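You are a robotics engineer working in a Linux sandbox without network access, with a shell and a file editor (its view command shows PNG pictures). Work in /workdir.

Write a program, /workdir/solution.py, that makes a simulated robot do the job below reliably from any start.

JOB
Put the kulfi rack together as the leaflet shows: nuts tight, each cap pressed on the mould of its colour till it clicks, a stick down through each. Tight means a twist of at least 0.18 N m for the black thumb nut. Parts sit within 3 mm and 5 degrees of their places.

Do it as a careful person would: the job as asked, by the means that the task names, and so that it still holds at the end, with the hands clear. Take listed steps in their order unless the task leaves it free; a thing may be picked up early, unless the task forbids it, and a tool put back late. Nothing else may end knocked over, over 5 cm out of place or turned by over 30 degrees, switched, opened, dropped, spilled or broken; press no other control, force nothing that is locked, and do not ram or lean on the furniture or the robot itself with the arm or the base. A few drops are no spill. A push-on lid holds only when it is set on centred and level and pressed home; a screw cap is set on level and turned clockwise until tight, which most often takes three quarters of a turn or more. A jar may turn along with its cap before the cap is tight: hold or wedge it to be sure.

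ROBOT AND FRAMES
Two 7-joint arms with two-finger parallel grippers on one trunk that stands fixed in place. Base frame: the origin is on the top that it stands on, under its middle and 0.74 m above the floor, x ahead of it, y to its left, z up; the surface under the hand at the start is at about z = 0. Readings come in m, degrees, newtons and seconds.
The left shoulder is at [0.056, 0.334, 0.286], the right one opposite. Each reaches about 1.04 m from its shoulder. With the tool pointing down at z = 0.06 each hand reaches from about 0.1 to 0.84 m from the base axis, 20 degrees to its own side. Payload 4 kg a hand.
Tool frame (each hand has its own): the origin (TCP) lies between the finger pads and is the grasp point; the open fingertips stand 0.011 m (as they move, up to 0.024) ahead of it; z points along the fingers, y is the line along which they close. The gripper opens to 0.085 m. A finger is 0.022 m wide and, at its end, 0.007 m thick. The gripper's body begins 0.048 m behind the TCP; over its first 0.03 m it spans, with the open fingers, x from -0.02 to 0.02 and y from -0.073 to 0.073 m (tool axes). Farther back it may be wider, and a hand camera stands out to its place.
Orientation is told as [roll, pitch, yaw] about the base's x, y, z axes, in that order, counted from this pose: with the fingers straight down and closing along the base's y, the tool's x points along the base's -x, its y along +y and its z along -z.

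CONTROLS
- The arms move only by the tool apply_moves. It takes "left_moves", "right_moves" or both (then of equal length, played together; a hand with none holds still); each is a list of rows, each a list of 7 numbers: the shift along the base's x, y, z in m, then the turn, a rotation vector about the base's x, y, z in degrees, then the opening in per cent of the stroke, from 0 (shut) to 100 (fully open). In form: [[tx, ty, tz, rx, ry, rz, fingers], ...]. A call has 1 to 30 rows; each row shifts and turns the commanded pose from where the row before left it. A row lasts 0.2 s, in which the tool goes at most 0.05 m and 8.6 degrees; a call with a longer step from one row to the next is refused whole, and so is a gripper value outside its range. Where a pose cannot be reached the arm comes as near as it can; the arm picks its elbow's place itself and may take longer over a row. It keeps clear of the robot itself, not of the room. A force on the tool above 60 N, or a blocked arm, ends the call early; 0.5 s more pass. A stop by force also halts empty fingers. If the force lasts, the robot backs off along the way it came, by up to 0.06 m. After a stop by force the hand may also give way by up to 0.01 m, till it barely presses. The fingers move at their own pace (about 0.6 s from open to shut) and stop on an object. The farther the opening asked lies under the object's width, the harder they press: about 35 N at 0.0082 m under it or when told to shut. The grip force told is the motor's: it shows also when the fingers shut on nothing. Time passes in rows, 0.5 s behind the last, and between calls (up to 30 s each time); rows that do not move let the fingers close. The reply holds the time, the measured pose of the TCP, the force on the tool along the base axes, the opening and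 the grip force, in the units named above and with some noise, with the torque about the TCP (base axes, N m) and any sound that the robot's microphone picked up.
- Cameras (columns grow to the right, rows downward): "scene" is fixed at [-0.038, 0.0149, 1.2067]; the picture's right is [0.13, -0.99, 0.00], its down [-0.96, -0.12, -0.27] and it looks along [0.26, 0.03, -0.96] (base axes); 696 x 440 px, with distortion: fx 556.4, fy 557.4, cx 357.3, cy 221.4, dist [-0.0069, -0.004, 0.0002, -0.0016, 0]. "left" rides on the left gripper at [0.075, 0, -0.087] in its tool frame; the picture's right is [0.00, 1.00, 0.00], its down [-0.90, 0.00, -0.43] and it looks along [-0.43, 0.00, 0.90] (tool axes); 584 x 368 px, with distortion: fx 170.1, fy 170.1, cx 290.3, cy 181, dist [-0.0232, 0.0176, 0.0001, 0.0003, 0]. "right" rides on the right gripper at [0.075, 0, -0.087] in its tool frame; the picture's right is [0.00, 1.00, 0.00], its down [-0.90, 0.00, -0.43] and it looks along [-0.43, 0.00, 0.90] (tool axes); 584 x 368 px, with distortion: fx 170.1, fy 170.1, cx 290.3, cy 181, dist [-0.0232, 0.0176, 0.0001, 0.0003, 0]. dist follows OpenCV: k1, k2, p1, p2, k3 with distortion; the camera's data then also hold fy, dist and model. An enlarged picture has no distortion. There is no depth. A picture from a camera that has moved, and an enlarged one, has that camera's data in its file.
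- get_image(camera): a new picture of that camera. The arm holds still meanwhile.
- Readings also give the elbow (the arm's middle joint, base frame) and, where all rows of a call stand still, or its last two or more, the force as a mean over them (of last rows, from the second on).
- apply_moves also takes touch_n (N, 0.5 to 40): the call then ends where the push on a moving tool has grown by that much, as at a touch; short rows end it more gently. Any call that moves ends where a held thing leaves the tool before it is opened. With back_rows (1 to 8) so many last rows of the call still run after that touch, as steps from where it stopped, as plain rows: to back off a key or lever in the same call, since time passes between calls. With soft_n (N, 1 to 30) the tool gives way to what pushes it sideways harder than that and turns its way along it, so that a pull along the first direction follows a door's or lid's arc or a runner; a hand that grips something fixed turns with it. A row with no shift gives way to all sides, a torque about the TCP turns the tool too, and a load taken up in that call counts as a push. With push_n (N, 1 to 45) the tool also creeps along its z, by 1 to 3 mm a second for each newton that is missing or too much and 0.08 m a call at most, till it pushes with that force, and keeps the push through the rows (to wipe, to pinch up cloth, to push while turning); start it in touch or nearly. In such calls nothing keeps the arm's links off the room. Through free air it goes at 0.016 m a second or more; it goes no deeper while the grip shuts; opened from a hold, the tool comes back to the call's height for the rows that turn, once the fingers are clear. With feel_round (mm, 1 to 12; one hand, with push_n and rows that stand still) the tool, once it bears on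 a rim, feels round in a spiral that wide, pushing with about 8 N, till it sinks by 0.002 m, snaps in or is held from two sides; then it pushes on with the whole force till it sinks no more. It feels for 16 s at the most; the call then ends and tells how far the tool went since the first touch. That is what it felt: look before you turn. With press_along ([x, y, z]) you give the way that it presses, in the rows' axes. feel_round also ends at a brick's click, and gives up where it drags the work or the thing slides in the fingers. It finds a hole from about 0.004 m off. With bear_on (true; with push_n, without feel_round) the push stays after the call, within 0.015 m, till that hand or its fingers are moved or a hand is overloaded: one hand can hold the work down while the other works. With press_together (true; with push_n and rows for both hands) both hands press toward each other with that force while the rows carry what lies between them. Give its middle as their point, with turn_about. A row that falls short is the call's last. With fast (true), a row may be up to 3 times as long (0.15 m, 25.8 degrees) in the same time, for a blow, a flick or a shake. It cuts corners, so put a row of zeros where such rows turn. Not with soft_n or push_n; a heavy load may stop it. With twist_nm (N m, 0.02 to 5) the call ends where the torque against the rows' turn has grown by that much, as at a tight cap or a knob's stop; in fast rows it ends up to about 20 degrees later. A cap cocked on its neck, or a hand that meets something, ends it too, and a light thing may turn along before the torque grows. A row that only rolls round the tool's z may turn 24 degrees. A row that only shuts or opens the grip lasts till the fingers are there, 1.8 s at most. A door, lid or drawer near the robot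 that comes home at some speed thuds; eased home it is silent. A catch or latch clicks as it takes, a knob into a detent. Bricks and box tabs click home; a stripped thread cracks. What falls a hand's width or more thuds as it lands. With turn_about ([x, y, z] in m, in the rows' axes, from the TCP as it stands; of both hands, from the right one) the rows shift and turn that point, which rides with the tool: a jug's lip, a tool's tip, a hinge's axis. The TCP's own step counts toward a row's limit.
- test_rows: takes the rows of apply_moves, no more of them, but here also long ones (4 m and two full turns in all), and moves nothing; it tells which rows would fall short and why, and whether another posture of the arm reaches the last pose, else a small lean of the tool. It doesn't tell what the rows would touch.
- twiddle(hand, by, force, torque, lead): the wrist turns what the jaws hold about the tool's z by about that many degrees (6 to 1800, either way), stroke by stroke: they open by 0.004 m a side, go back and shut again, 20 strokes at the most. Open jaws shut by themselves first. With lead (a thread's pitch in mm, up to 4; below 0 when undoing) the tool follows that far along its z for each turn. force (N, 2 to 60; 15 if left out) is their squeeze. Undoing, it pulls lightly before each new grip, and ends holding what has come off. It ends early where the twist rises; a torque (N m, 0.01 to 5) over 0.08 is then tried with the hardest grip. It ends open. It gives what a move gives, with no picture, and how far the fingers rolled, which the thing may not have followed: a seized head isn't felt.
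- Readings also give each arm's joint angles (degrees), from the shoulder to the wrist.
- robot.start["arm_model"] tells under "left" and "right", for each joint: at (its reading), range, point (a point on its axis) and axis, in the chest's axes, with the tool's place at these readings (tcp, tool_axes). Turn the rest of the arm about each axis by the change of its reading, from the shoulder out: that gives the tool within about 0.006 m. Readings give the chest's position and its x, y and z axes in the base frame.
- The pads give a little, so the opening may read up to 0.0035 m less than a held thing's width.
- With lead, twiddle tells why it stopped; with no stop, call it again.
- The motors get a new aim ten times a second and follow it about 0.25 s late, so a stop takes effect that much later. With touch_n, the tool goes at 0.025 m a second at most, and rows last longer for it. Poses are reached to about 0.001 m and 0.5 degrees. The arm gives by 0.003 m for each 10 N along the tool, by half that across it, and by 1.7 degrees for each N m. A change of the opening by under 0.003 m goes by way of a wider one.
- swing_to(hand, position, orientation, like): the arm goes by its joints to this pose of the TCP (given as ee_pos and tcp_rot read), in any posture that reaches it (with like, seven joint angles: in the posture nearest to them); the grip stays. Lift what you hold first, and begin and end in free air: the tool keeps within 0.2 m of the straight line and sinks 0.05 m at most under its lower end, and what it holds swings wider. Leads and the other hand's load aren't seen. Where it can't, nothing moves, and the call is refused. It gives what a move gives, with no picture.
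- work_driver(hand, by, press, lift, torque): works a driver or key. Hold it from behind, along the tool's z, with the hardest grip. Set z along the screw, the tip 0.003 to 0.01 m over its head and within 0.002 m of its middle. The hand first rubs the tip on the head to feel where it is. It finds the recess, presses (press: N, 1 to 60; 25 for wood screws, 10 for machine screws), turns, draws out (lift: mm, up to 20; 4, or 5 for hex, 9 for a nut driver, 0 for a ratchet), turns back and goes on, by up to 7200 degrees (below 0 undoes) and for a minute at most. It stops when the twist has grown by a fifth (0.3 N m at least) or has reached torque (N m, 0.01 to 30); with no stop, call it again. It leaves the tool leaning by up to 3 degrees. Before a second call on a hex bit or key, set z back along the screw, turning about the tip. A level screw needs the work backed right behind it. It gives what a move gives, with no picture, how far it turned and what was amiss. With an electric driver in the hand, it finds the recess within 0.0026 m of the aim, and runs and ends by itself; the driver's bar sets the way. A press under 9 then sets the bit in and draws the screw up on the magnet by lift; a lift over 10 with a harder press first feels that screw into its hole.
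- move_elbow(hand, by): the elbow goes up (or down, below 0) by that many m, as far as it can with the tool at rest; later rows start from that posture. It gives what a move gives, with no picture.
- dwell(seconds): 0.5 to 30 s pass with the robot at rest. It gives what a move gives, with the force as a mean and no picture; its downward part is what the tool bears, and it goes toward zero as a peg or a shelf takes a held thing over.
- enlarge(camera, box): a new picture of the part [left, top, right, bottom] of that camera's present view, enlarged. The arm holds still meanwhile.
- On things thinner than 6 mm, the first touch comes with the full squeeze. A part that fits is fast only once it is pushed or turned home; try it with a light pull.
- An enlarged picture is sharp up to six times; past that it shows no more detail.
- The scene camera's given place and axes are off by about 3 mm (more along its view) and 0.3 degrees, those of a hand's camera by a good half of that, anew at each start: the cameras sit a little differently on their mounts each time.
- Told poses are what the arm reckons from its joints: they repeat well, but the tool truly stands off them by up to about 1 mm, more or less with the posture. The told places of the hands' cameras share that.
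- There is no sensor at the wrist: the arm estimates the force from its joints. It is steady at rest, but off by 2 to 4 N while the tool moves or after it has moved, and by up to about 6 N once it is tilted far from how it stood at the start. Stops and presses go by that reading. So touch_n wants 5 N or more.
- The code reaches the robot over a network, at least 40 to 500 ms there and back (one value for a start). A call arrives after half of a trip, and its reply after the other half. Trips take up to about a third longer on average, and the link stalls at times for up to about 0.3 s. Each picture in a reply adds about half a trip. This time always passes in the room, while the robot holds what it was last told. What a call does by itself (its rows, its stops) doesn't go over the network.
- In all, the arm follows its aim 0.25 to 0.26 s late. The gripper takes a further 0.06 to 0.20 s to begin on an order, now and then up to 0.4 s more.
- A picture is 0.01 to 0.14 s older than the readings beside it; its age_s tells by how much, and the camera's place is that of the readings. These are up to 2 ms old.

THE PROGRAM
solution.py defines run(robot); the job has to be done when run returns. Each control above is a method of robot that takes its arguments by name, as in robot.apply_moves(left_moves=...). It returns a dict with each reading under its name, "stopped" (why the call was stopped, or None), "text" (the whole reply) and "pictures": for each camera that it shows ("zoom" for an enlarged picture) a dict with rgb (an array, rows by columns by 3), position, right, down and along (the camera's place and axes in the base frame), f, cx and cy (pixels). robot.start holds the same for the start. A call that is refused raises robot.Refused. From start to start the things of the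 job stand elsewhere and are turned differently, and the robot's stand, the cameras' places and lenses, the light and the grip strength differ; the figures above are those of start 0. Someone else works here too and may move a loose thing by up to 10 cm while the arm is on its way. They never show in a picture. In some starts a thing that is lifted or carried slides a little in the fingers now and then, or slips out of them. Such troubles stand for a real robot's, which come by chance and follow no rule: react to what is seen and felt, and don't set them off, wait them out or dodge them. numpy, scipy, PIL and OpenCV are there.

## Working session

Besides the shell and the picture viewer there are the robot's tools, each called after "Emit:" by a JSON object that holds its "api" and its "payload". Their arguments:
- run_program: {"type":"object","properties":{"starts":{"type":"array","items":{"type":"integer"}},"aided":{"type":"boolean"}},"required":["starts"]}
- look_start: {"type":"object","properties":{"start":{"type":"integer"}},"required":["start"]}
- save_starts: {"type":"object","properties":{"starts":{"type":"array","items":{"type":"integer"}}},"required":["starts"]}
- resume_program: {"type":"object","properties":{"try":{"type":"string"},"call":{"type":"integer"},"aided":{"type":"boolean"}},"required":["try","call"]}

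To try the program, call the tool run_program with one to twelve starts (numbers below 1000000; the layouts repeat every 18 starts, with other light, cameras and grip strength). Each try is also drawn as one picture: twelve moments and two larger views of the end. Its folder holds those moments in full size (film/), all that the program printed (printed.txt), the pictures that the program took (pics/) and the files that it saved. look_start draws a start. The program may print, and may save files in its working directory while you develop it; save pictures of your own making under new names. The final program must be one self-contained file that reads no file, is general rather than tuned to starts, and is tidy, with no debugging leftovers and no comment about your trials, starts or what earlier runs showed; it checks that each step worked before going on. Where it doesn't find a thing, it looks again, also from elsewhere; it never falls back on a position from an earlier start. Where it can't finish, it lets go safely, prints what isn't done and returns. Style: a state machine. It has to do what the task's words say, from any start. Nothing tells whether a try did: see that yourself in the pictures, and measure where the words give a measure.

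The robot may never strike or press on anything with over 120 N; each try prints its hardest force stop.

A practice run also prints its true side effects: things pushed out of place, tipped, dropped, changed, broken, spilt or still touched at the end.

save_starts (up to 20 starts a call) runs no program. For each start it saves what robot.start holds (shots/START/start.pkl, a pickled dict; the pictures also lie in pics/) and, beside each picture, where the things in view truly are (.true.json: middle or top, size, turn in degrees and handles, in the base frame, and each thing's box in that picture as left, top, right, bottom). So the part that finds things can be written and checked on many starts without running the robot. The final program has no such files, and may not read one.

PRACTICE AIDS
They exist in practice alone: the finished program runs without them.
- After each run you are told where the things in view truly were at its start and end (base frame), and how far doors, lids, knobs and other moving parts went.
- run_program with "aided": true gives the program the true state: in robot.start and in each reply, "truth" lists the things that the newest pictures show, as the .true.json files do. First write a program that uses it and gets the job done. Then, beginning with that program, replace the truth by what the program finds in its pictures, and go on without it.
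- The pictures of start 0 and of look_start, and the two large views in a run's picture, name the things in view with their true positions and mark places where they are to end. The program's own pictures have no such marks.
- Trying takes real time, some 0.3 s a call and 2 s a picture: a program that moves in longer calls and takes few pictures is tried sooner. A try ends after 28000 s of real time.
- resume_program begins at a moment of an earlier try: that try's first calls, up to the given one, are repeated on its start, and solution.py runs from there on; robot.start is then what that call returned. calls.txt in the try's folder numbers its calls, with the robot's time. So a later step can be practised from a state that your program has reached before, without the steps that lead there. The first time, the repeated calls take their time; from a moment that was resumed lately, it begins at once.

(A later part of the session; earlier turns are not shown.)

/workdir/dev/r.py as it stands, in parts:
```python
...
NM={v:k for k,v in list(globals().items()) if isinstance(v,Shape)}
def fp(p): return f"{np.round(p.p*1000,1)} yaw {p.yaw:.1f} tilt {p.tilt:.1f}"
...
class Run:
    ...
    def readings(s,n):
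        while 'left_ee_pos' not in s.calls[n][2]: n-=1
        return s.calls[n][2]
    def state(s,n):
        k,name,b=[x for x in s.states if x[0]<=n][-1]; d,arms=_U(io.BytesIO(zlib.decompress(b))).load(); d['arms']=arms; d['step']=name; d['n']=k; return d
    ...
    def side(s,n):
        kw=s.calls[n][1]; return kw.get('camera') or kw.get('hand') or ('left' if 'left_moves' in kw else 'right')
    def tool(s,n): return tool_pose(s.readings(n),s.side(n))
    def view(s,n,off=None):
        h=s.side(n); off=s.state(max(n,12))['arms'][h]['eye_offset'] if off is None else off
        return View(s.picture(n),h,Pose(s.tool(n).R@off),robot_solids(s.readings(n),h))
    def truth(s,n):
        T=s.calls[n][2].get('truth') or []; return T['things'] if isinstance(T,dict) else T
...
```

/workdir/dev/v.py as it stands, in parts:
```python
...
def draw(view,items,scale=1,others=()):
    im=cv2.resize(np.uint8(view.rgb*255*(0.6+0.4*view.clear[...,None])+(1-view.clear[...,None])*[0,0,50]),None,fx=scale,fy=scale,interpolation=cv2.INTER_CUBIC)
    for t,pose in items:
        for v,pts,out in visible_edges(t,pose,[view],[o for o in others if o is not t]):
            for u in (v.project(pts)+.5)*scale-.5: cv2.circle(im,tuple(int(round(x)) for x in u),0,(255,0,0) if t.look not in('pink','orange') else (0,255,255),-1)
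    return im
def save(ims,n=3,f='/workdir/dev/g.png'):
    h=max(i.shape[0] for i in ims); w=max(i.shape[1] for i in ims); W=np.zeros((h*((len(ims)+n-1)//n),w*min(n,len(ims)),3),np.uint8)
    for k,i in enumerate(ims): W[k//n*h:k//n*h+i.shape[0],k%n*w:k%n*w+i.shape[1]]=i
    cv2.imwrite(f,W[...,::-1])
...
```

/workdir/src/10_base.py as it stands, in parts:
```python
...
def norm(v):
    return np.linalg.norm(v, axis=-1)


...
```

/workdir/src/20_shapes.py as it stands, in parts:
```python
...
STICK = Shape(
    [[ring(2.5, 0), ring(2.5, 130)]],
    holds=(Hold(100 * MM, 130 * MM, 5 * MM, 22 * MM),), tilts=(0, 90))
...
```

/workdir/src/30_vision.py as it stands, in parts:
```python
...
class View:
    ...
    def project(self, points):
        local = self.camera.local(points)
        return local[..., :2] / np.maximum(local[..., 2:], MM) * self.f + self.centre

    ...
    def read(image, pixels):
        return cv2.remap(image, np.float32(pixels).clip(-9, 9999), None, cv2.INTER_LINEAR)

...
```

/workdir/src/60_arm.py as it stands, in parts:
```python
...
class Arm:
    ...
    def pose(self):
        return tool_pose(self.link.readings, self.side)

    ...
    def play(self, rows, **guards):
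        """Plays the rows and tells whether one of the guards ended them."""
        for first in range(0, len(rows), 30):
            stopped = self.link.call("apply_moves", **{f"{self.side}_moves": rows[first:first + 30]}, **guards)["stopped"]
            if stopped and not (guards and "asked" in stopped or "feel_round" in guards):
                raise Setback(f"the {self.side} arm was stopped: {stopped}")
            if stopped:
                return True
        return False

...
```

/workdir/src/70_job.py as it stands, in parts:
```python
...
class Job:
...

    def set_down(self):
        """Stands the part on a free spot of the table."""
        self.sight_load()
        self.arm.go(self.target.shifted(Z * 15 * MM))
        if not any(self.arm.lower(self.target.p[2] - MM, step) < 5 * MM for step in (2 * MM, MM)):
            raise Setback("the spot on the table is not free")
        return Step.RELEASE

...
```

Emit:
{"api": "run_program", "payload": {"starts": [1,2,3,7,10,13], "aided": true}}

```text
start 1: the program ran to its end; ended at 1133 s after 697 calls; force stops 0; side effects: none; picture: runs/023_start1/film.png
truly, at the start (base frame, m): kulfi rack base middle [0.387, 0.063, 0.031], turned 92.0 degrees; holed guide middle [0.267, -0.255, 0.022], turned -90.0 degrees; pink kulfi mould middle [0.317, 0.47, 0.039], turned -119.0 degrees; bamboo stick middle [0.342, -0.145, 0.069], turned -90.0 degrees; green kulfi mould middle [0.143, 0.389, 0.035], turned 10.0 degrees; bamboo stick middle [0.342, -0.185, 0.069], turned -90.0 degrees; orange kulfi mould middle [0.282, 0.199, 0.035], turned -111.0 degrees; bamboo stick middle [0.345, -0.226, 0.069], turned -90.0 degrees; blue kulfi mould middle [0.171, 0.304, 0.035], turned 13.0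 degrees; bamboo stick middle [0.341, -0.265, 0.069], turned -90.0 degrees; black thumb nut middle [0.393, -0.258, 0.013], turned 92.0 degrees; black thumb nut middle [0.501, -0.286, 0.009], turned 9.0 degrees; pink mould cap middle [0.186, 0.211, 0.012], turned 94.0 degrees; green mould cap middle [0.178, 0.532, 0.012], turned -45.0 degrees; orange mould cap middle [0.558, 0.509, 0.012], turned 19.0 degrees; blue mould cap middle [0.236, 0.084, 0.012], turned 125.0 degrees
truly, at the end (base frame, m): kulfi rack base middle [0.388, 0.059, 0.031], turned 91.0 degrees; holed guide middle [0.388, 0.058, 0.051], turned -89.0 degrees; pink kulfi mould middle [0.386, 0.145, 0.043], turned 166.0 degrees; bamboo stick middle [0.386, 0.145, 0.077], turned -83.0 degrees; green kulfi mould middle [0.388, 0.088, 0.043], turned 33.0 degrees; bamboo stick middle [0.388, 0.028, 0.077], turned -89.0 degrees; orange kulfi mould middle [0.388, 0.029, 0.043], turned -116.0 degrees; bamboo stick middle [0.388, 0.088, 0.077], turned -69.0 degrees; blue kulfi mould middle [0.389, -0.029, 0.043], turned 41.0 degrees; bamboo stick middle [0.159, -0.058, 0.002], turned -19.0 degrees; black thumb nut middle [0.386, 0.184, 0.062], turned -131.0 degrees; black thumb nut middle [0.389, -0.066, 0.062], turned 79.0 degrees; pink mould cap middle [0.386, 0.145, 0.082], turned 86.0 degrees; green mould cap middle [0.388, 0.088, 0.082], turned -132.0 degrees; orange mould cap middle [0.388, 0.029, 0.082], turned -23.0 degrees; blue mould cap middle [0.389, -0.029, 0.082], turned 134.0 degrees
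[148s #79] reach: the first nut is not where it was expected
[823s #527] insert: the stick for the orange cap does not go down into its seat
[855s #544] insert: the stick for the orange cap does not go down into its seat
Not done: stick for the blue cap
t 1132.7 calls 697 cpu 109

start 2: the program ran to its end; ended at 813 s after 513 calls; force stops 0; side effects: none; picture: runs/023_start2/film.png
truly, at the start (base frame, m): kulfi rack base middle [0.303, -0.084, 0.031], turned -93.0 degrees; holed guide middle [0.215, -0.399, 0.022], turned -95.0 degrees; pink kulfi mould middle [0.351, 0.238, 0.039], turned 32.0 degrees; bamboo stick middle [0.298, -0.295, 0.069], turned -95.0 degrees; green kulfi mould middle [0.462, 0.182, 0.035], turned -173.0 degrees; bamboo stick middle [0.295, -0.335, 0.069], turned -95.0 degrees; orange kulfi mould middle [0.201, -0.022, 0.035], turned -121.0 degrees; bamboo stick middle [0.295, -0.376, 0.069], turned -95.0 degrees; blue kulfi mould middle [0.113, 0.131, 0.035], turned 171.0 degrees; bamboo stick middle [0.288, -0.415, 0.069], turned -95.0 degrees; black thumb nut middle [0.294, -0.526, 0.013], turned 28.0 degrees; black thumb nut middle [0.457, -0.492, 0.009], turned -179.0 degrees; pink mould cap middle [0.072, 0.224, 0.012], turned 21.0 degrees; green mould cap middle [0.237, 0.195, 0.016], turned -149.0 degrees; orange mould cap middle [0.24, 0.421, 0.012], turned -57.0 degrees; blue mould cap middle [0.55, 0.268, 0.012], turned -37.0 degrees
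truly, at the end (base frame, m): kulfi rack base middle [0.304, -0.083, 0.031], turned -94.0 degrees; holed guide middle [0.304, -0.083, 0.051], turned -94.0 degrees; pink kulfi mould middle [0.309, 0.003, 0.043], turned -5.0 degrees; bamboo stick middle [0.309, 0.003, 0.077], turned -59.0 degrees; green kulfi mould middle [0.305, -0.055, 0.043], turned 148.0 degrees; bamboo stick middle [0.306, -0.054, 0.077], turned -61.0 degrees; bamboo stick middle [0.302, -0.112, 0.077], turned -52.0 degrees; bamboo stick middle [0.298, -0.17, 0.077], turned -19.0 degrees; black thumb nut middle [0.296, -0.207, 0.062], turned 136.0 degrees; black thumb nut middle [0.312, 0.042, 0.062], turned -65.0 degrees; pink mould cap middle [0.309, 0.003, 0.082], turned 52.0 degrees; green mould cap middle [0.305, -0.055, 0.082], turned -165.0 degrees; orange mould cap middle [0.302, -0.112, 0.082], turned -45.0 degrees; blue mould cap middle [0.298, -0.17, 0.082], turned -72.0 degrees; folded yellow t-shirt middle [0.134, -0.809, 0.03], turned -89.0 degrees; folded yellow t-shirt middle [0.137, -0.805, 0.01], turned -91.0 degrees
[791s #495] insert: the stick for the blue cap does not go down into its seat
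The kulfi rack is put together.
t 812.7 calls 513 cpu 52

start 3: the program ran to its end; ended at 800 s after 538 calls; force stops 0; side effects: none; picture: runs/023_start3/film.png
truly, at the start (base frame, m): kulfi rack base middle [0.328, 0.217, 0.031], turned -77.0 degrees; holed guide middle [0.225, -0.1, 0.022], turned -90.0 degrees; pink kulfi mould middle [0.12, 0.431, 0.035], turned -75.0 degrees; bamboo stick middle [0.299, 0.01, 0.069], turned -90.0 degrees; green kulfi mould middle [0.453, 0.534, 0.035], turned 56.0 degrees; bamboo stick middle [0.299, -0.03, 0.069], turned -90.0 degrees; orange kulfi mould middle [0.162, 0.242, 0.035], turned -113.0 degrees; bamboo stick middle [0.3, -0.07, 0.069], turned -90.0 degrees; blue kulfi mould middle [0.207, 0.53, 0.039], turned -84.0 degrees; bamboo stick middle [0.299, -0.11, 0.069], turned -90.0 degrees; black thumb nut middle [0.452, -0.095, 0.009], turned 18.0 degrees; black thumb nut middle [0.426, -0.246, 0.009], turned -161.0 degrees; pink mould cap middle [0.443, 0.739, 0.012], turned 147.0 degrees; green mould cap middle [0.196, 0.35, 0.012], turned -15.0 degrees; orange mould cap middle [0.325, 0.488, 0.016], turned -122.0 degrees; blue mould cap middle [0.072, 0.636, 0.012], turned 127.0 degrees
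truly, at the end (base frame, m): kulfi rack base middle [0.327, 0.218, 0.031], turned -76.0 degrees; holed guide middle [0.327, 0.218, 0.051], turned 104.0 degrees; pink kulfi mould middle [0.307, 0.303, 0.043], turned -160.0 degrees; bamboo stick middle [0.307, 0.303, 0.077], turned -47.0 degrees; green kulfi mould middle [0.32, 0.246, 0.043], turned -9.0 degrees; bamboo stick middle [0.32, 0.246, 0.077], turned -54.0 degrees; orange kulfi mould middle [0.334, 0.191, 0.043], turned -143.0 degrees; bamboo stick middle [0.334, 0.191, 0.077], turned -78.0 degrees; blue kulfi mould middle [0.348, 0.134, 0.043], turned -173.0 degrees; bamboo stick middle [0.348, 0.134, 0.077], turned -72.0 degrees; black thumb nut middle [0.297, 0.339, 0.062], turned 100.0 degrees; black thumb nut middle [0.357, 0.097, 0.062], turned -78.0 degrees; pink mould cap middle [0.307, 0.303, 0.082], turned 117.0 degrees; green mould cap middle [0.32, 0.246, 0.082], turned -18.0 degrees; orange mould cap middle [0.334, 0.191, 0.082], turned 180.0 degrees; blue mould cap middle [0.348, 0.134, 0.082], turned 14.0 degrees
[141s #78] aim: the hand has no room to put in the first nut
[434s #228] reach: the pink mould is not where it was expected
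The kulfi rack is put together.
t 800.4 calls 538 cpu 67

start 7: the program ran to its end; ended at 974 s after 589 calls; force stops 0; side effects: none; picture: runs/023_start7/film.png
truly, at the start (base frame, m): kulfi rack base middle [0.374, -0.128, 0.031], turned -75.0 degrees; holed guide middle [0.275, -0.45, 0.022], turned -90.0 degrees; pink kulfi mould middle [0.281, 0.121, 0.039], turned 9.0 degrees; bamboo stick middle [0.349, -0.34, 0.069], turned -90.0 degrees; green kulfi mould middle [0.11, 0.146, 0.035], turned 27.0 degrees; bamboo stick middle [0.349, -0.38, 0.069], turned -90.0 degrees; orange kulfi mould middle [0.415, 0.288, 0.039], turned 141.0 degrees; bamboo stick middle [0.353, -0.42, 0.069], turned -90.0 degrees; blue kulfi mould middle [0.248, -0.016, 0.035], turned -42.0 degrees; bamboo stick middle [0.349, -0.459, 0.069], turned -90.0 degrees; black thumb nut middle [0.194, -0.361, 0.009], turned -173.0 degrees; black thumb nut middle [0.556, -0.464, 0.009], turned 118.0 degrees; pink mould cap middle [0.292, 0.22, 0.016], turned -90.0 degrees; green mould cap middle [0.417, 0.398, 0.012], turned -105.0 degrees; orange mould cap middle [0.292, 0.29, 0.016], turned -90.0 degrees; blue mould cap middle [0.215, 0.345, 0.012], turned -29.0 degrees
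truly, at the end (base frame, m): kulfi rack base middle [0.375, -0.129, 0.031], turned -76.0 degrees; holed guide middle [0.375, -0.128, 0.051], turned -76.0 degrees; pink kulfi mould middle [0.353, -0.044, 0.043], turned 3.0 degrees; bamboo stick middle [0.56, 0.441, 0.002], turned 103.0 degrees; green kulfi mould middle [0.368, -0.1, 0.043], turned 76.0 degrees; bamboo stick middle [0.136, -0.078, 0.002], turned 139.0 degrees; orange kulfi mould middle [0.382, -0.156, 0.043], turned 99.0 degrees; bamboo stick middle [0.353, -0.421, 0.069], turned -90.0 degrees; blue kulfi mould middle [0.397, -0.212, 0.043], turned -35.0 degrees; bamboo stick middle [0.349, -0.459, 0.069], turned -90.0 degrees; black thumb nut middle [0.345, -0.007, 0.062], turned -165.0 degrees; black thumb nut middle [0.405, -0.25, 0.062], turned 66.0 degrees; pink mould cap middle [0.353, -0.044, 0.082], turned -108.0 degrees; green mould cap middle [0.368, -0.1, 0.082], turned -162.0 degrees; orange mould cap middle [0.382, -0.156, 0.082], turned -113.0 degrees; blue mould cap middle [0.397, -0.212, 0.082], turned -84.0 degrees
[723s #449] insert: the stick for the pink cap does not go down into its seat
[754s #466] insert: the stick for the pink cap does not go down into its seat
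[796s #489] grasp: the fingers have missed the stick for the pink cap
[810s #501] grasp: the fingers have missed the stick for the pink cap
[848s #523] aim: the rack is not where it was expected
[958s #578] insert: the stick for the pink cap does not go down into its seat
Not done: stick for the pink cap, stick for the green cap, stick for the orange cap, stick for the blue cap
t 974.2 calls 589 cpu 96

start 10: the program ran to its end; ended at 1282 s after 673 calls; force stops 0; side effects: none; picture: runs/023_start10/film.png
truly, at the start (base frame, m): kulfi rack base middle [0.394, -0.136, 0.031], turned -96.0 degrees; holed guide middle [0.275, -0.45, 0.022], turned -90.0 degrees; pink kulfi mould middle [0.222, -0.039, 0.035], turned -38.0 degrees; bamboo stick middle [0.349, -0.339, 0.069], turned -90.0 degrees; green kulfi mould middle [0.386, 0.058, 0.039], turned -134.0 degrees; bamboo stick middle [0.349, -0.38, 0.069], turned -90.0 degrees; orange kulfi mould middle [0.459, 0.314, 0.035], turned -7.0 degrees; bamboo stick middle [0.35, -0.42, 0.069], turned -90.0 degrees; blue kulfi mould middle [0.491, 0.197, 0.035], turned -163.0 degrees; bamboo stick middle [0.349, -0.46, 0.069], turned -90.0 degrees; black thumb nut middle [0.396, -0.415, 0.013], turned -138.0 degrees; black thumb nut middle [0.504, -0.434, 0.009], turned 176.0 degrees; pink mould cap middle [0.317, 0.152, 0.016], turned 107.0 degrees; green mould cap middle [0.25, -0.229, 0.012], turned 85.0 degrees; orange mould cap middle [0.077, 0.101, 0.012], turned -42.0 degrees; blue mould cap middle [0.156, 0.299, 0.012], turned -154.0 degrees
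truly, at the end (base frame, m): kulfi rack base middle [0.394, -0.134, 0.031], turned -97.0 degrees; holed guide middle [0.395, -0.134, 0.051], turned -97.0 degrees; pink kulfi mould middle [0.405, -0.047, 0.043], turned -43.0 degrees; bamboo stick middle [0.149, -0.127, 0.002], turned -18.0 degrees; green kulfi mould middle [0.397, -0.105, 0.043], turned -134.0 degrees; bamboo stick middle [0.443, -0.069, 0.045], turned -84.0 degrees; orange kulfi mould middle [0.391, -0.163, 0.043], turned -72.0 degrees; bamboo stick middle [0.405, -0.047, 0.077], turned -67.0 degrees; blue kulfi mould middle [0.384, -0.221, 0.043], turned 160.0 degrees; bamboo stick middle [0.398, -0.106, 0.077], turned -49.0 degrees; black thumb nut middle [0.379, -0.258, 0.062], turned 109.0 degrees; black thumb nut middle [0.409, -0.01, 0.062], turned -75.0 degrees; pink mould cap middle [0.405, -0.047, 0.082], turned 110.0 degrees; green mould cap middle [0.397, -0.105, 0.082], turned 96.0 degrees; orange mould cap middle [0.391, -0.163, 0.082], turned -47.0 degrees; blue mould cap middle [0.384, -0.221, 0.082], turned -145.0 degrees
[118s #62] reach: the first nut is not where it was expected
[796s #445] insert: the stick for the pink cap does not go down into its seat
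[830s #460] insert: the stick for the pink cap does not go down into its seat
[932s #508] verify: the stick for the pink cap is not where it was expected
[969s #520] reach: the stick for the pink cap is not where it was expected
Not done: stick for the orange cap, stick for the blue cap
t 1281.5 calls 673 cpu 161

start 13: the program ran to its end; ended at 976 s after 651 calls; force stops 0; side effects: none; picture: runs/023_start13/film.png
truly, at the start (base frame, m): kulfi rack base middle [0.359, -0.13, 0.031], turned -90.0 degrees; holed guide middle [0.275, -0.45, 0.022], turned -90.0 degrees; pink kulfi mould middle [0.264, -0.075, 0.035], turned 131.0 degrees; bamboo stick middle [0.349, -0.34, 0.069], turned -90.0 degrees; green kulfi mould middle [0.551, 0.289, 0.035], turned -100.0 degrees; bamboo stick middle [0.349, -0.38, 0.069], turned -90.0 degrees; orange kulfi mould middle [0.419, 0.061, 0.039], turned 25.0 degrees; bamboo stick middle [0.35, -0.42, 0.069], turned -90.0 degrees; blue kulfi mould middle [0.309, 0.278, 0.039], turned -47.0 degrees; bamboo stick middle [0.349, -0.46, 0.069], turned -90.0 degrees; black thumb nut middle [0.272, -0.252, 0.009], turned 100.0 degrees; black thumb nut middle [0.457, -0.669, 0.009], turned 34.0 degrees; pink mould cap middle [0.12, 0.128, 0.012], turned -88.0 degrees; green mould cap middle [0.211, 0.006, 0.012], turned 12.0 degrees; orange mould cap middle [0.297, 0.101, 0.016], turned -10.0 degrees; blue mould cap middle [0.188, 0.361, 0.012], turned 50.0 degrees
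truly, at the end (base frame, m): kulfi rack base middle [0.359, -0.129, 0.031], turned -91.0 degrees; holed guide middle [0.358, -0.129, 0.051], turned -91.0 degrees; pink kulfi mould middle [0.359, -0.043, 0.043], turned 131.0 degrees; bamboo stick middle [0.359, -0.043, 0.077], turned -165.0 degrees; green kulfi mould middle [0.358, -0.1, 0.043], turned -156.0 degrees; bamboo stick middle [0.358, -0.1, 0.077], turned -33.0 degrees; orange kulfi mould middle [0.357, -0.159, 0.043], turned 37.0 degrees; bamboo stick middle [0.357, -0.159, 0.077], turned -16.0 degrees; blue kulfi mould middle [0.357, -0.217, 0.043], turned -38.0 degrees; bamboo stick middle [0.357, -0.217, 0.077], turned -34.0 degrees; black thumb nut middle [0.36, -0.004, 0.062], turned 122.0 degrees; black thumb nut middle [0.357, -0.254, 0.062], turned 137.0 degrees; pink mould cap middle [0.359, -0.043, 0.082], turned -55.0 degrees; green mould cap middle [0.358, -0.1, 0.082], turned 0.0 degrees; orange mould cap middle [0.357, -0.159, 0.082], turned -35.0 degrees; blue mould cap middle [0.357, -0.217, 0.082], turned 108.0 degrees
[600s #395] reach: the right arm fell short
[609s #400] reach: the right arm fell short
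[704s #456] insert: the stick for the pink cap does not go down into its seat
[734s #471] insert: the stick for the pink cap does not go down into its seat
[798s #515] verify: the stick for the pink cap does not sit in its place
[906s #595] insert: the stick for the orange cap does not go down into its seat
[959s #634] insert: the stick for the blue cap does not go down into its seat
The kulfi rack is put together.
t 976.3 calls 651 cpu 82
```

```bash
cd /workdir && awk '/REACH stick/{p=1} p' runs/023_start7/log.txt | sed -e 's/  */ /g' -e 's/bamboo//g; s/kulfi rack base//; s/stopped in row.*/STOP/; s/apply_moves//' | cut -c1-175 | head -90
```

```text
[685s #427] REACH stick for the pink cap
 review took 0.3
 #430 fit STICK  (8, 8, 1) s 0.84 n 208 d [ 0. -0.2 0. ] [ 352.7 -341.1 4.2] yaw -89.4 tilt 1.9 |  stick err [ 1.6 -0.8 0.2] tilt 2
 #430 fit STICK  (10, 10, 10) s 0.84 n 209 d [-0.1 -0.2 0. ] [ 352.3 -341.1 4.2] yaw -89.4 tilt 1.7 |  stick err [ 1.4 -0.8 0.2] tilt 2
 #432 fit STICK  (8, 8, 1) s 0.82 n 208 d [-0. 0.1 -0. ] [ 352.6 -341. 4.2] yaw -89.4 tilt 1.9 |  stick err [ 1.6 -0.7 0.2] tilt 2
 #432 fit STICK  (10, 10, 10) s 0.82 n 208 d [-0.1 0.1 -0.4] [ 352.8 -341.1 3.8] yaw -89.5 tilt 2.0 |  stick err [ 1.5 -0.7 -0.2] tilt 2
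 #434  {'touch_n': 7} -> [ 348.4 -339.4 136.1] yaw 180.0 tilt 178.2 F [0.1, -0.2, 1.5] w 0.0207 g 0.1 q3 -38.7 heard None stop 
[692s #435] GRASP stick for the pink cap
[695s #437] CARRY stick for the pink cap
[697s #438] AIM stick for the pink cap
 #439 fit STICK  (4, 2.5, 1) s 0.50 n 213 d [-0.4 -2.4 -0. ] [354.1 -45.5 118.9] yaw -138.5 tilt 0.3 |  stick err [ 0.4 -1.4 0.9] tilt 0
 #439 fit STICK  (12, 2.5, 14) s 0.69 n 203 d [-3.5 -5.1 0.2] [347.2 -51.5 119.3] yaw -138.5 tilt 4.7 |  stick err [-2.6 -4.2 1.1] tilt 0
 #440 fit RACK bright (8, 8, 3) s 0.65 n 441 d [ 1.3 -0. -0.4] [ 376.7 -129.2 -0.1] yaw -75.9 tilt 0.1 |  err [ 1.7 -0.2 0.1] tilt 0
 #442 fit STICK  (4, 2.5, 1) s 0.65 n 221 d [ 0.2 -0.1 0. ] [354.8 -46.1 112.6] yaw -138.5 tilt 0.1 |  stick err [-3.1 -4.2 -0.4] tilt 5
 #442 fit STICK  (12, 2.5, 14) s 0.65 n 220 d [ 0.3 -0.1 -0.5] [355.3 -45.5 112.1] yaw -138.5 tilt 0.6 |  stick err [-3. -4.1 -0.9] tilt 5
 #443 fit RACK bright (8, 8, 3) s 0.67 n 438 d [-0. 0. -0.3] [ 376.6 -129.2 -0.4] yaw -75.9 tilt 0.0 |  err [ 1.6 -0.2 -0.2] tilt 0
[698s #443] INSERT stick for the pink cap
 #445  {'touch_n': 7} -> [355. -43.9 225.7] yaw -138.8 tilt 175.3 F [0.8, 0.8, 0.0] w 0.0048 g 19.9 q3 -55.0 heard None stop STOP
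 #446  {'touch_n': 7} -> [355. -43.8 224.8] yaw -138.8 tilt 175.1 F [1.0, -0.3, 0.6] w 0.0048 g 20.1 q3 -54.8 heard None stop STOP
 #447  {'touch_n': 7} -> [355.6 -43.2 213.8] yaw -138.8 tilt 175.2 F [0.6, 0.0, 1.1] w 0.0048 g 19.9 q3 -53.8 heard None stop STOP
 #448  {'push_n': 8, 'feel_round': 3, 'press_along': [0, 0, -1]} -> [355.4 -45.2 209.6] yaw -139.1 tilt 175.1 F [0.0, 1.0, 7.6] w 0.0048 g 20.1 q3 -51.9 heard None stop 
 #449  {'touch_n': 7} -> [355.6 -45.6 209.5] yaw -139.1 tilt 175.0 F [0.4, 0.7, 2.1] w 0.0048 g 20.5 q3 -51.8 heard None stop STOP
 !! SETBACK the stick for the pink cap does not go down into its seat {'left': [-25.5, 18.0, 53.0, 102.6, -15.7, 67.3, 17.8], 'right': [6.4, 24.9, -51.8, 105.2, 24.9, 56.2, -2
[723s #449] RECOVER stick for the pink cap
 #451 fit STICK  (4, 2.5, 1) s 0.65 n 223 d [0.7 1.1 0.1] [357.9 -46.2 136.4] yaw -139.0 tilt 0.8 |  stick err [-3.7 -4.9 -3.6] tilt 9
 #451 fit STICK  (12, 2.5, 14) s 0.67 n 224 d [1.4 1.7 0.2] [361.6 -43. 136.7] yaw -139.0 tilt 4.3 |  stick err [-3. -4.3 -3.5] tilt 9
 review took 0.2
[724s #452] REDIRECT stick for the pink cap
[724s #452] CARRY stick for the pink cap
[727s #453] AIM stick for the pink cap
 #454 fit STICK  (4, 2.5, 1) s 0.65 n 219 d [0.6 1.3 0.1] [356.4 -43.1 118.6] yaw -110.6 tilt 0.6 |  stick err [ 0. -4.6 -4.4] tilt 9
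 #454 fit STICK  (12, 2.5, 14) s 0.67 n 222 d [1. 2.4 0.6] [357.8 -39.3 119.3] yaw -110.6 tilt 3.1 |  stick err [ 0.5 -3.5 -3.8] tilt 9
 #455 fit RACK bright (8, 8, 3) s 0.65 n 435 d [-0.1 -0.1 -0. ] [ 376.5 -129.3 -0.4] yaw -75.9 tilt 0.1 |  err [ 1.5 -0.3 -0.2] tilt 0
 #457 fit STICK  (4, 2.5, 1) s 0.65 n 220 d [0.4 0.9 0. ] [356.1 -43.8 112. ] yaw -110.6 tilt 0.3 |  stick err [-0.2 -4. -3. ] tilt 8
 #457 fit STICK  (12, 2.5, 14) s 0.67 n 219 d [ 0.6 1.5 -0. ] [357.8 -39.3 112.1] yaw -110.6 tilt 4.0 |  stick err [ 0. -3.4 -3. ] tilt 8
 #458 fit RACK bright (8, 8, 3) s 0.63 n 431 d [ 0.1 0.2 -0. ] [ 376.7 -129.2 -0.5] yaw -76.0 tilt 0.1 |  err [ 1.7 -0.2 -0.2] tilt 0
[728s #458] INSERT stick for the pink cap
 #462  {'touch_n': 7} -> [354.1 -46.1 210.1] yaw -110.7 tilt 176.3 F [-0.5, 0.5, 1.1] w 0.0048 g 19.7 q3 -58.7 heard None stop STOP
 #463  {'touch_n': 7} -> [353.6 -45.4 209.5] yaw -110.7 tilt 176.1 F [0.0, 0.5, 0.0] w 0.0048 g 20.3 q3 -58.6 heard None stop STOP
 #464  {'touch_n': 7} -> [354.7 -45.5 209.6] yaw -110.7 tilt 176.5 F [-0.3, 0.5, 1.2] w 0.0048 g 19.6 q3 -58.2 heard None stop STOP
 #465  {'push_n': 8, 'feel_round': 3, 'press_along': [0, 0, -1]} -> [359.1 -43.6 205.1] yaw -109.6 tilt 176.3 F [-2.6, -0.2, 6.1] w 0.0048 g 20.1 q3 -57.0 heard None stop 
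 #466  {'touch_n': 7} -> [359.3 -43.3 205.3] yaw -109.6 tilt 176.1 F [-1.0, 0.3, 1.3] w 0.0048 g 20.4 q3 -57.0 heard None stop STOP
 !! SETBACK the stick for the pink cap does not go down into its seat {'left': [-25.5, 18.0, 53.0, 102.6, -15.7, 67.3, 17.8], 'right': [2.8, 29.2, -57.0, 103.2, 27.1, 58.8, 1.
[754s #466] RECOVER stick for the pink cap
 #468 fit STICK  (4, 2.5, 1) s 0.61 n 227 d [0.6 2.1 0.1] [361.8 -40. 132.6] yaw -109.5 tilt 0.8 |  stick err [-0.2 -4.9 -5.4] tilt 13
 #468 fit STICK  (12, 2.5, 14) s 0.71 n 219 d [1.5 4.7 0.1] [365.2 -30.4 133.1] yaw -109.5 tilt 7.2 |  stick err [ 0.7 -2.2 -5.4] tilt 13
 review took 0.1
[755s #469] REDIRECT stick for the pink cap
[755s #469] CARRY stick for the pink cap
[757s #470] SET_DOWN stick for the pink cap
 #471 fit STICK  (4, 2.5, 1) s 0.67 n 222 d [-0.2 -0.2 0. ] [179.8 -40.2 107. ] yaw -105.2 tilt 0.1 |  stick err [ 0.9 -3.3 -5. ] tilt 6
 #471 fit STICK  (12, 2.5, 14) s 0.67 n 223 d [-0.3 -0.9 0.2] [179.9 -40.3 107.2] yaw -105.2 tilt 0.7 |  stick err [ 0.7 -4.1 -4.8] tilt 6
 #473  {'touch_n': 7} -> [178.2 -37.4 131. ] yaw -104.8 tilt 176.1 F [-0.6, 0.1, 0.4] w 0.0048 g 20.2 q3 -53.4 heard None stop 
[761s #473] RELEASE stick for the pink cap
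[763s #475] CHOOSE stick for the pink cap
 plan 0.8s left cost 0.2 w 0.005 pick [179.1 -39.2 130.8] yaw 120.4 tilt 179.9 place [355.7 -44.8 144.1] yaw 120.9 tilt 179.9 spot None
[763s #475] REACH stick for the pink cap
 review STICK  [ 141. -159.9 2.4] yaw 73.4 tilt 89.9 s 0.66
 review took 4.9
[779s #480] CHOOSE stick for the pink cap
 plan 3.6s left cost 10.6 w 0.005 pick [173.9 -49.7 25.5] yaw 73.4 tilt 179.9 place [363.2 -31.3 126.6] yaw -119.1 tilt 90.0 spot None
[779s #480] REACH stick for the pink cap
 review took 0.1
 #483 fit STICK  (8, 8, 1) s 0.59 n 275 d [ 0.4 -0.3 -0.1] [ 141.5 -160.2 2.6] yaw 73.4 tilt 90.2 |  stick err [-0. 0.1 0.4] tilt 90
 #483 fit STICK  (10, 10, 10) s 0.62 n 275 d [ 0.5 0. -2.9] [ 141.6 -159.8 -0.6] yaw 73.4 tilt 89.8 |  stick err [ 0.1 0.5 -2.4] tilt 90
 #485 fit STICK  (8, 8, 1) s 0.67 n 275 d [-0.3 -0.9 -0.1] [ 141. -161.1 2.6] yaw 73.3 tilt 90.3 |  stick err [-0.3 -0.8 0.3] tilt 90
 #485 fit STICK  (10, 10, 10) s 0.73 n 275 d [-0.2 -0.6 -3.1] [ 141.2 -160.7 -2.2] yaw 73.3 tilt 88.6 |  stick err [-0.2 -0.4 -2.6] tilt 90
 #487  {'touch_n': 7} -> [174.2 -51.2 25.4] yaw 73.2 tilt 179.6 F [0.5, -0.6, -0.2] w 0.0207 g 0.0 q3 -13.7 heard None stop 
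[794s #488] GRASP stick for the pink cap
 !! SETBACK the fingers have missed the stick for the pink cap {'left': [64.0, 38.7, -13.2, 115.8, 18.8, 27.0, 15.7], 'right': [-69.5, 13.9, -4.9, 101.6, 1.3, 64.5, -1.2]}
[796s #489] RECOVER stick for the pink cap
 review took 0.1
[798s #492] CHOOSE stick for the pink cap
 plan 3.7s left cost 14.4 w 0.005 pick [174.1 -50.8 25.5] yaw 73.3 tilt 179.7 place [355.4 -29.4 126.6] yaw -89.1 tilt 90.0 spot None
[798s #492] REACH stick for the pink cap
 review took 0.1
 #495 fit STICK  (8, 8, 1) s 0.57 n 275 d [-3.5 3.2 -0.1] [ 137.1 -157.8 2.6] yaw 72.9 tilt 90.2 |  stick err [0.2 1.4 0.3] tilt 90
 #495 fit STICK  (10, 10, 10) s 0.61 n 275 d [-4. 2.6 -5.1] [ 136.9 -158.4 -1.9] yaw 73.2 tilt 90.8 |  stick err [-0.3 0.8 -4.8] tilt 90
 #497 fit STICK  (8, 8, 1) s 0.60 n 275 d [-0.7 0.4 -0.1] [ 136.5 -157.4 3. ] yaw 73.0 tilt 90.7 |  stick err [-0.5 1.7 0.2] tilt 90
 #497 fit STICK  (10, 10, 10) s 0.65 n 275 d [-1. -0.5 -2.6] [ 136.3 -158.3 -1.2] yaw 73.1 tilt 89.3 |  stick err [-0.8 0.9 -2.4] tilt 90
 #499  {'touch_n': 7} -> [170.2 -47.2 25.1] yaw 72.7 tilt 179.7 F [0.6, -0.2, -0.5] w 0.0207 g 0.0 q3 -14.0 heard None stop 
[809s #500] GRASP stick for the pink cap
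 !! SETBACK the fingers have missed the stick for the pink cap {'left': [63.2, 38.4, -14.0, 116.9, 19.2, 26.0, 15.3], 'right': [-69.5, 13.9, -4.9, 101.6, 1.3, 64.5, -1.2]}
[810s #501] RECOVER stick for the pink cap
 review took 0.1
[812s #504] CHOOSE stick for the pink cap
 plan 1.4s right cost 16.8 w 0.005 pick [174.8 -32. 23.9] yaw -107.0 tilt 134.3 place [361.3 -54.2 142.6] yaw -59.1 tilt 134.9 spot None
[812s #504] REACH stick for the pink cap
 #510 move_elbow -> [174.7 -33.1 123.1] yaw -106.9 tilt 134.3 F [0.6, 0.8, 0.0] w 0.0207 g 0.1 q3 -16.9 heard None stop 
 review took 0.1
```

```bash
cd /workdir && export OMP_NUM_THREADS=1; cat > dev/t5.py <<'E'
exec(open('dev/r.py').read())
ims=[]
for d in ('023_start7','023_start13','023_start1'):
  r=Run(d)
  ns=[n+1 for k,(n,s,_) in enumerate(r.states) if s=='aim' and r.states[k-2][1]=='grasp' and r.state(n)['move'].part.shape is STICK]
  for n in ns[:2]:
    st=r.state(n); m=st['move']; v=r.view(n); tool=r.tool(n)
    print(n,fp(m.grip),r.readings(n)[r.side(n)+'_width'],v.f)
    ims.append(draw(v,[(m.part,tool@m.grip)]))
save(ims,3)
E
python dev/t5.py
```

```text
439 [  0.5   0.  132.5] yaw -0.1 tilt 179.9 0.0048 602.6
522 [-77.4   0.  109.4] yaw -0.0 tilt 134.8 0.0048 986.3
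446 [ -0.4   0.  132.5] yaw 0.1 tilt 179.9 0.0048 598.8
498 [112.    0.   43.7] yaw 0.4 tilt 100.0 0.0048 268.3
460 [  0.1   0.  132.5] yaw 0.1 tilt 179.9 0.0047 596.4
488 [ -0.4   0.  132.6] yaw 0.3 tilt 179.8 0.0047 596.0
```

View /workdir/dev/g.png

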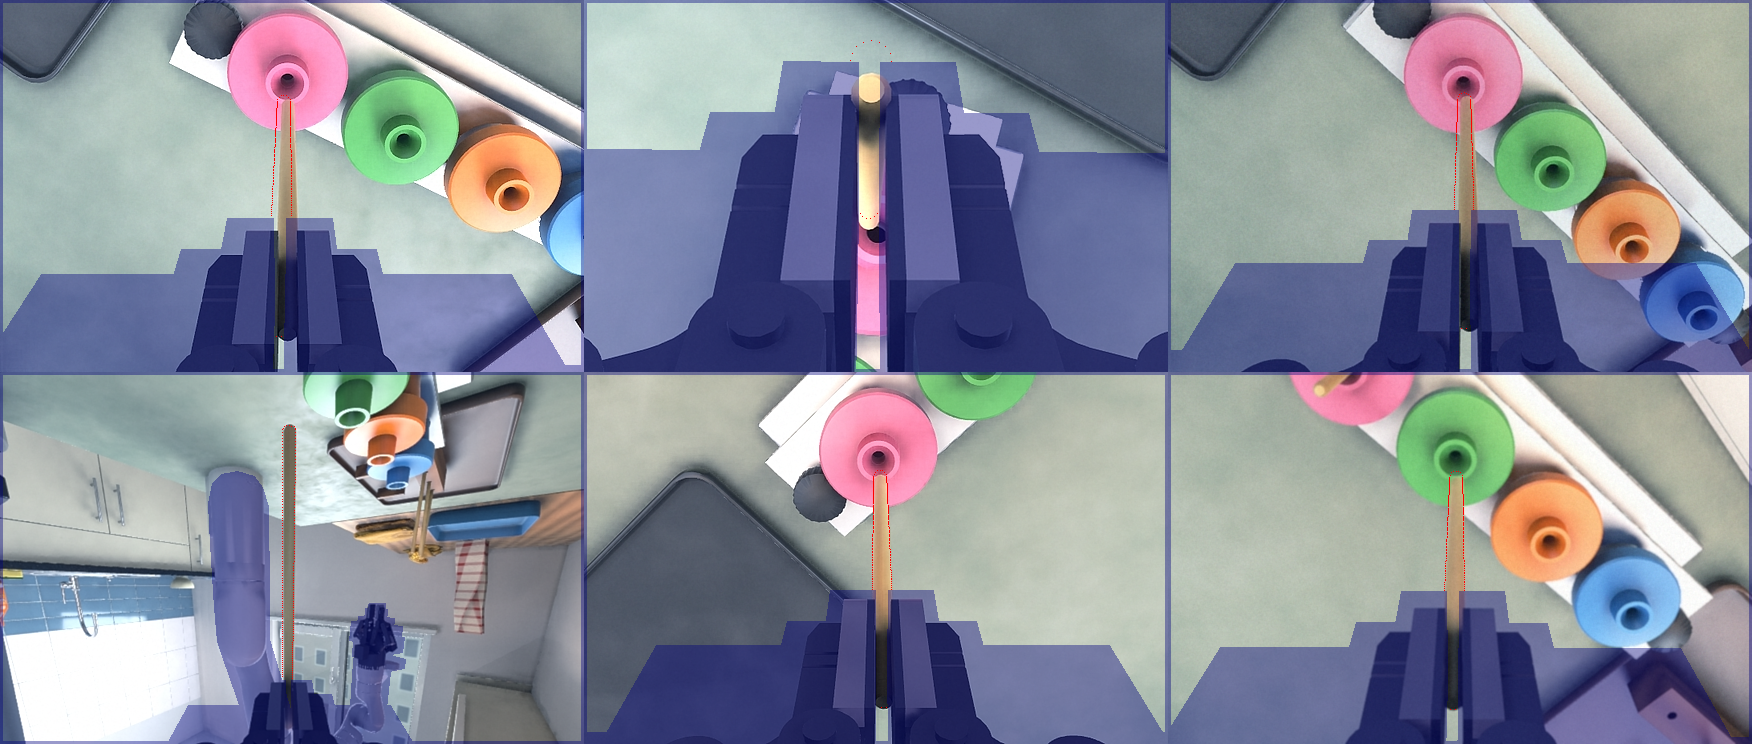

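```bash
cd /workdir && export OMP_NUM_THREADS=1; cat > dev/t6.py <<'E'
# true in-hand deviation at the first AIM look
exec(open('dev/r.py').read())
for d in sys.argv[1:]:
  r=Run(d); out=[]
  for k,(n,s,_) in enumerate(r.states):
    if s in('aim','set_down') and r.states[k-2][1]=='grasp':
        m=r.state(n)['move']; n+=1
        while r.calls[n][0]!='enlarge': n+=1
        tool=r.tool(n); P=tool@m.grip; mid=P(m.part.shape.middle); T=r.truth(n)
        if not T: continue
        t=min(T,key=lambda t:norm(mid-t['centre'])); e=(t['centre']-mid)@tool.R*1e3
        out.append(f"{NM[m.part.shape][0]}{m.side[0]}({e[0]:.0f},{e[1]:.0f},{e[2]:.0f}|{t['tilt']-P.tilt:.0f})".replace('-0','0'))
  print(d,' '.join(out))
print(t)
E
python dev/t6.py 023_start{1,2,3,7,10,13}
```

```text
023_start1 Gr(2,0,-1|0) Nr(1,1,-1|0) Nr(0,0,0|0) Nr(3,1,0|0) Nr(1,0,0|1) Ml(0,-1,1|0) Ml(1,0,0|0) Mr(3,1,1|0) Mr(2,0,0|0) Cr(2,1,1|0) Cl(-1,-1,0|0) Cl(-1,-1,0|1) Cl(-1,-1,1|1) Sl(-1,-1,0|0) Sr(1,0,0|0) Sr(0,0,0|1) Sl(0,-1,1|1)
023_start2 Gl(0,0,0|0) Nr(-1,0,-1|1) Nr(0,0,-1|0) Ml(0,-1,0|0) Ml(-1,0,0|0) Mr(-1,-1,0|1) Mr(-2,0,0|1) Cr(-1,0,1|1) Cr(-1,0,1|0) Cl(-1,0,0|1) Cl(0,0,0|0) Sr(-3,0,2|0) Sr(-2,-1,1|0) Sr(-1,0,1|1) Sr(-2,-1,-1|0)
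023_start3 Gr(-1,1,0|0) Nl(0,0,-1|0) Nr(-1,0,-1|0) Ml(0,-1,0|0) Ml(0,0,0|0) Mr(0,-1,0|0) Ml(-1,0,-1|0) Cl(0,0,0|1) Cr(3,-1,-2|3) Cl(0,0,0|1) Cl(0,-1,0|1) Sl(0,-1,0|1) Sl(-1,-1,1|1) Sl(0,-1,1|1) Sl(-1,-1,0|0)
023_start7 Gr(0,0,0|0) Nl(0,0,0|0) Nr(0,0,-1|0) Nr(1,0,0|1) Ml(0,0,0|0) Mr(1,1,0|0) Ml(0,1,0|0) Mr(1,0,1|1) Cr(2,0,1|0) Cl(0,0,0|0) Cr(0,0,0|0) Cr(1,0,1|0) Sr(-1,0,1|0) Sr(-1,-1,1|179) Sr(-1,-1,0|0)
023_start10 Gr(0,0,0|0) Nr(-1,0,-1|0) Nr(-2,0,1|0) Nl(1,-1,-2|0) Mr(-2,-1,0|1) Mr(-2,0,0|1) Ml(-1,-1,0|0) Ml(-1,1,0|0) Cl(-2,-1,0|0) Cl(0,-1,-1|1) Cr(-3,0,1|1) Cr(-2,0,0|1) Sr(-4,1,0|1) Sr(-3,1,1|0) Sr(-1,0,1|0) Sr(-4,1,0|1)
023_start13 Gl(0,1,-1|0) Nl(-1,0,0|0) Nr(-4,0,0|0) Ml(-1,0,-1|0) Ml(-1,0,0|0) Mr(1,1,0|1) Mr(0,0,0|1) Cr(0,0,0|1) Cr(1,0,0|1) Cr(1,1,0|1) Cl(0,0,0|-1) Sr(-1,0,0|0) Sl(1,0,-1|180) Sl(0,0,0|178) Sr(-1,1,0|0) Sr(-1,0,1|0) Sr(1,0,0|1)
{'name': 'bamboo stick', 'centre': [0.357, -0.218, 0.183], 'size': [0.005, 0.005, 0.13], 'yaw': -59.0, 'tilt': 1, 'foot_top_z': [0.118, 0.248]}
```

```bash
cd /workdir && export OMP_NUM_THREADS=1; cat > dev/t5.py <<'E'
exec(open('dev/r.py').read())
ims=[]
for d in ('023_start7','023_start13','023_start10','023_start2'):
  r=Run(d)
  ns=[n+1 for k,(n,s,_) in enumerate(r.states) if s=='aim' and r.states[k-2][1]=='grasp' and r.state(n)['move'].part.shape is STICK and r.state(n)['move'].grip.tilt>170]
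  for n in ns[-4:]:
    st=r.state(n); m=st['move']; v=r.view(n); tool=r.tool(n)
    u=v.project((tool@m.grip).p).astype(int)
    im=draw(v,[(m.part,tool@m.grip)],4); ims.append(im[max(0,4*u[1]-130):4*u[1]+130,4*u[0]-110:4*u[0]+110])
r=Run('023_start7'); n=432; m=r.state(n)['move']; v=r.view(n); u=v.project(m.part.pose(Z*.13)).astype(int)
im=draw(v,[(m.part,r.state(n+3)['move'].part.pose)],4); ims.append(im[max(0,4*u[1]-130):4*u[1]+130,4*u[0]-110:4*u[0]+110])
save(ims,7)
E
python dev/t5.py; grep -h -A4 "VERIFY stick" runs/023_start{10,13,1}/log.txt | grep "fit STICK" | sed -e 's/  */ /g' -e 's/bamboo//g' | cut -c1-170
```

```text
 #508 fit STICK  (8, 8, 1) s 0.04 n 105 d [ 1. -4.6 -0. ] [407.6 -51.2 12.4] yaw -97.0 tilt 0.8 | pink mould cap err [ 2.8 -5.2 -4.6] tilt 0
 #508 fit STICK  (10, 10, 10) s 0.03 n 104 d [0.2 0.4 0. ] [407. -47. 12.4] yaw -97.0 tilt 0.2 | pink mould cap err [ 2. -0.2 -4.6] tilt 0
 #554 fit STICK  (8, 8, 1) s 0.68 n 104 d [-1.9 1.3 0. ] [406.2 -46.8 12.5] yaw -97.1 tilt 0.9 |  stick err [0.2 0.2 0.5] tilt 2
 #554 fit STICK  (10, 10, 10) s 0.62 n 103 d [-1. 0.8 -2.5] [406.7 -47. 10. ] yaw -97.1 tilt 0.6 |  stick err [ 1.1 -0.3 -2. ] tilt 2
 #580 fit STICK  (8, 8, 1) s 0.76 n 104 d [-1.9 -1.3 0. ] [ 400.1 -105.4 12.2] yaw -97.0 tilt 1.5 |  stick err [ 0.6 -0.3 0.2] tilt 4
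 #580 fit STICK  (10, 10, 10) s 0.72 n 104 d [-0.1 -0.4 -1.2] [ 402.2 -104.4 11. ] yaw -97.1 tilt 1.9 |  stick err [ 2.4 0.6 -1.1] tilt 4
 #515 fit STICK  (8, 8, 1) s 0.65 n 104 d [-0.6 -3.2 -0.1] [358.4 -42.4 12.6] yaw -90.6 tilt 1.2 |  stick err [-1.4 -1.5 0.6] tilt 180
 #515 fit STICK  (10, 10, 10) s 0.68 n 101 d [-0.5 -3.1 -1. ] [359.8 -40.3 11.8] yaw -91.0 tilt 3.3 |  stick err [-1.3 -1.4 -0.4] tilt 180
 #544 fit STICK  (8, 8, 1) s 0.73 n 104 d [-0.1 -0.7 -0. ] [359.7 -42.3 11.8] yaw -90.9 tilt 0.4 |  stick err [ 0.6 0.2 -0.2] tilt 180
 #544 fit STICK  (10, 10, 10) s 0.74 n 103 d [-0.5 -0.3 -1.4] [359.4 -42. 10.4] yaw -90.8 tilt 0.4 |  stick err [ 0.3 0.7 -1.6] tilt 180
 #573 fit STICK  (8, 8, 1) s 0.77 n 105 d [-0.8 1.5 -0. ] [ 358.6 -102.3 12.4] yaw -90.7 tilt 1.8 |  stick err [-0.9 -1.8 0.3] tilt 2
 #573 fit STICK  (10, 10, 10) s 0.77 n 103 d [-0.7 1.4 -0.5] [ 358.8 -102.2 11.9] yaw -90.7 tilt 1.9 |  stick err [-0.9 -1.9 -0.2] tilt 2
 #612 fit STICK  (8, 8, 1) s 0.73 n 104 d [-0.2 -0.2 -0. ] [ 357.9 -160.3 12.1] yaw -90.7 tilt 0.6 |  stick err [ 0.3 -1.5 0.1] tilt 2
 #612 fit STICK  (10, 10, 10) s 0.73 n 104 d [-0.1 -0. -0.5] [ 358.3 -159.7 11.6] yaw -90.7 tilt 1.0 |  stick err [ 0.4 -1.3 -0.4] tilt 2
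 #650 fit STICK  (8, 8, 1) s 0.78 n 105 d [-0.3 -1.3 0. ] [ 355.8 -217.8 12.2] yaw -91.0 tilt 1.3 |  stick err [-1.8 -2.1 0.1] tilt 4
 #650 fit STICK  (10, 10, 10) s 0.78 n 105 d [ 0.2 -0.9 -0.4] [ 357. -216.7 11.8] yaw -91.0 tilt 2.1 |  stick err [-1.3 -1.6 -0.3] tilt 4
 #472 fit STICK  (8, 8, 1) s 0.70 n 104 d [-0.5 -0.3 -0. ] [385.1 143.6 11.7] yaw -89.3 tilt 0.6 |  stick err [-0.3 -1.1 -0.3] tilt 1
 #472 fit STICK  (10, 10, 10) s 0.70 n 103 d [-0.8 -0.1 -1.4] [385.1 143.5 10.3] yaw -89.4 tilt 0.6 |  stick err [-0.5 -1. -1.7] tilt 1
 #501 fit STICK  (8, 8, 1) s 0.75 n 104 d [1.7 0.9 0. ] [386.5 86. 11.4] yaw -89.3 tilt 0.4 |  stick err [-1.2 -1.8 -0.6] tilt 0
 #501 fit STICK  (10, 10, 10) s 0.74 n 104 d [1.7 0.9 0.4] [386.3 85.8 11.8] yaw -89.2 tilt 0.6 |  stick err [-1.2 -1.8 -0.2] tilt 0
 #606 fit STICK  (8, 8, 1) s 0.73 n 104 d [-0.1 -0.8 -0. ] [387.2 28.2 12.1] yaw -89.3 tilt 0.5 |  stick err [-0.5 -0.3 0.1] tilt 0
 #606 fit STICK  (10, 10, 10) s 0.74 n 103 d [-0.4 -0.4 -1.2] [387. 28.5 10.9] yaw -89.4 tilt 0.4 |  stick err [-0.8 0. -1.1] tilt 0
```

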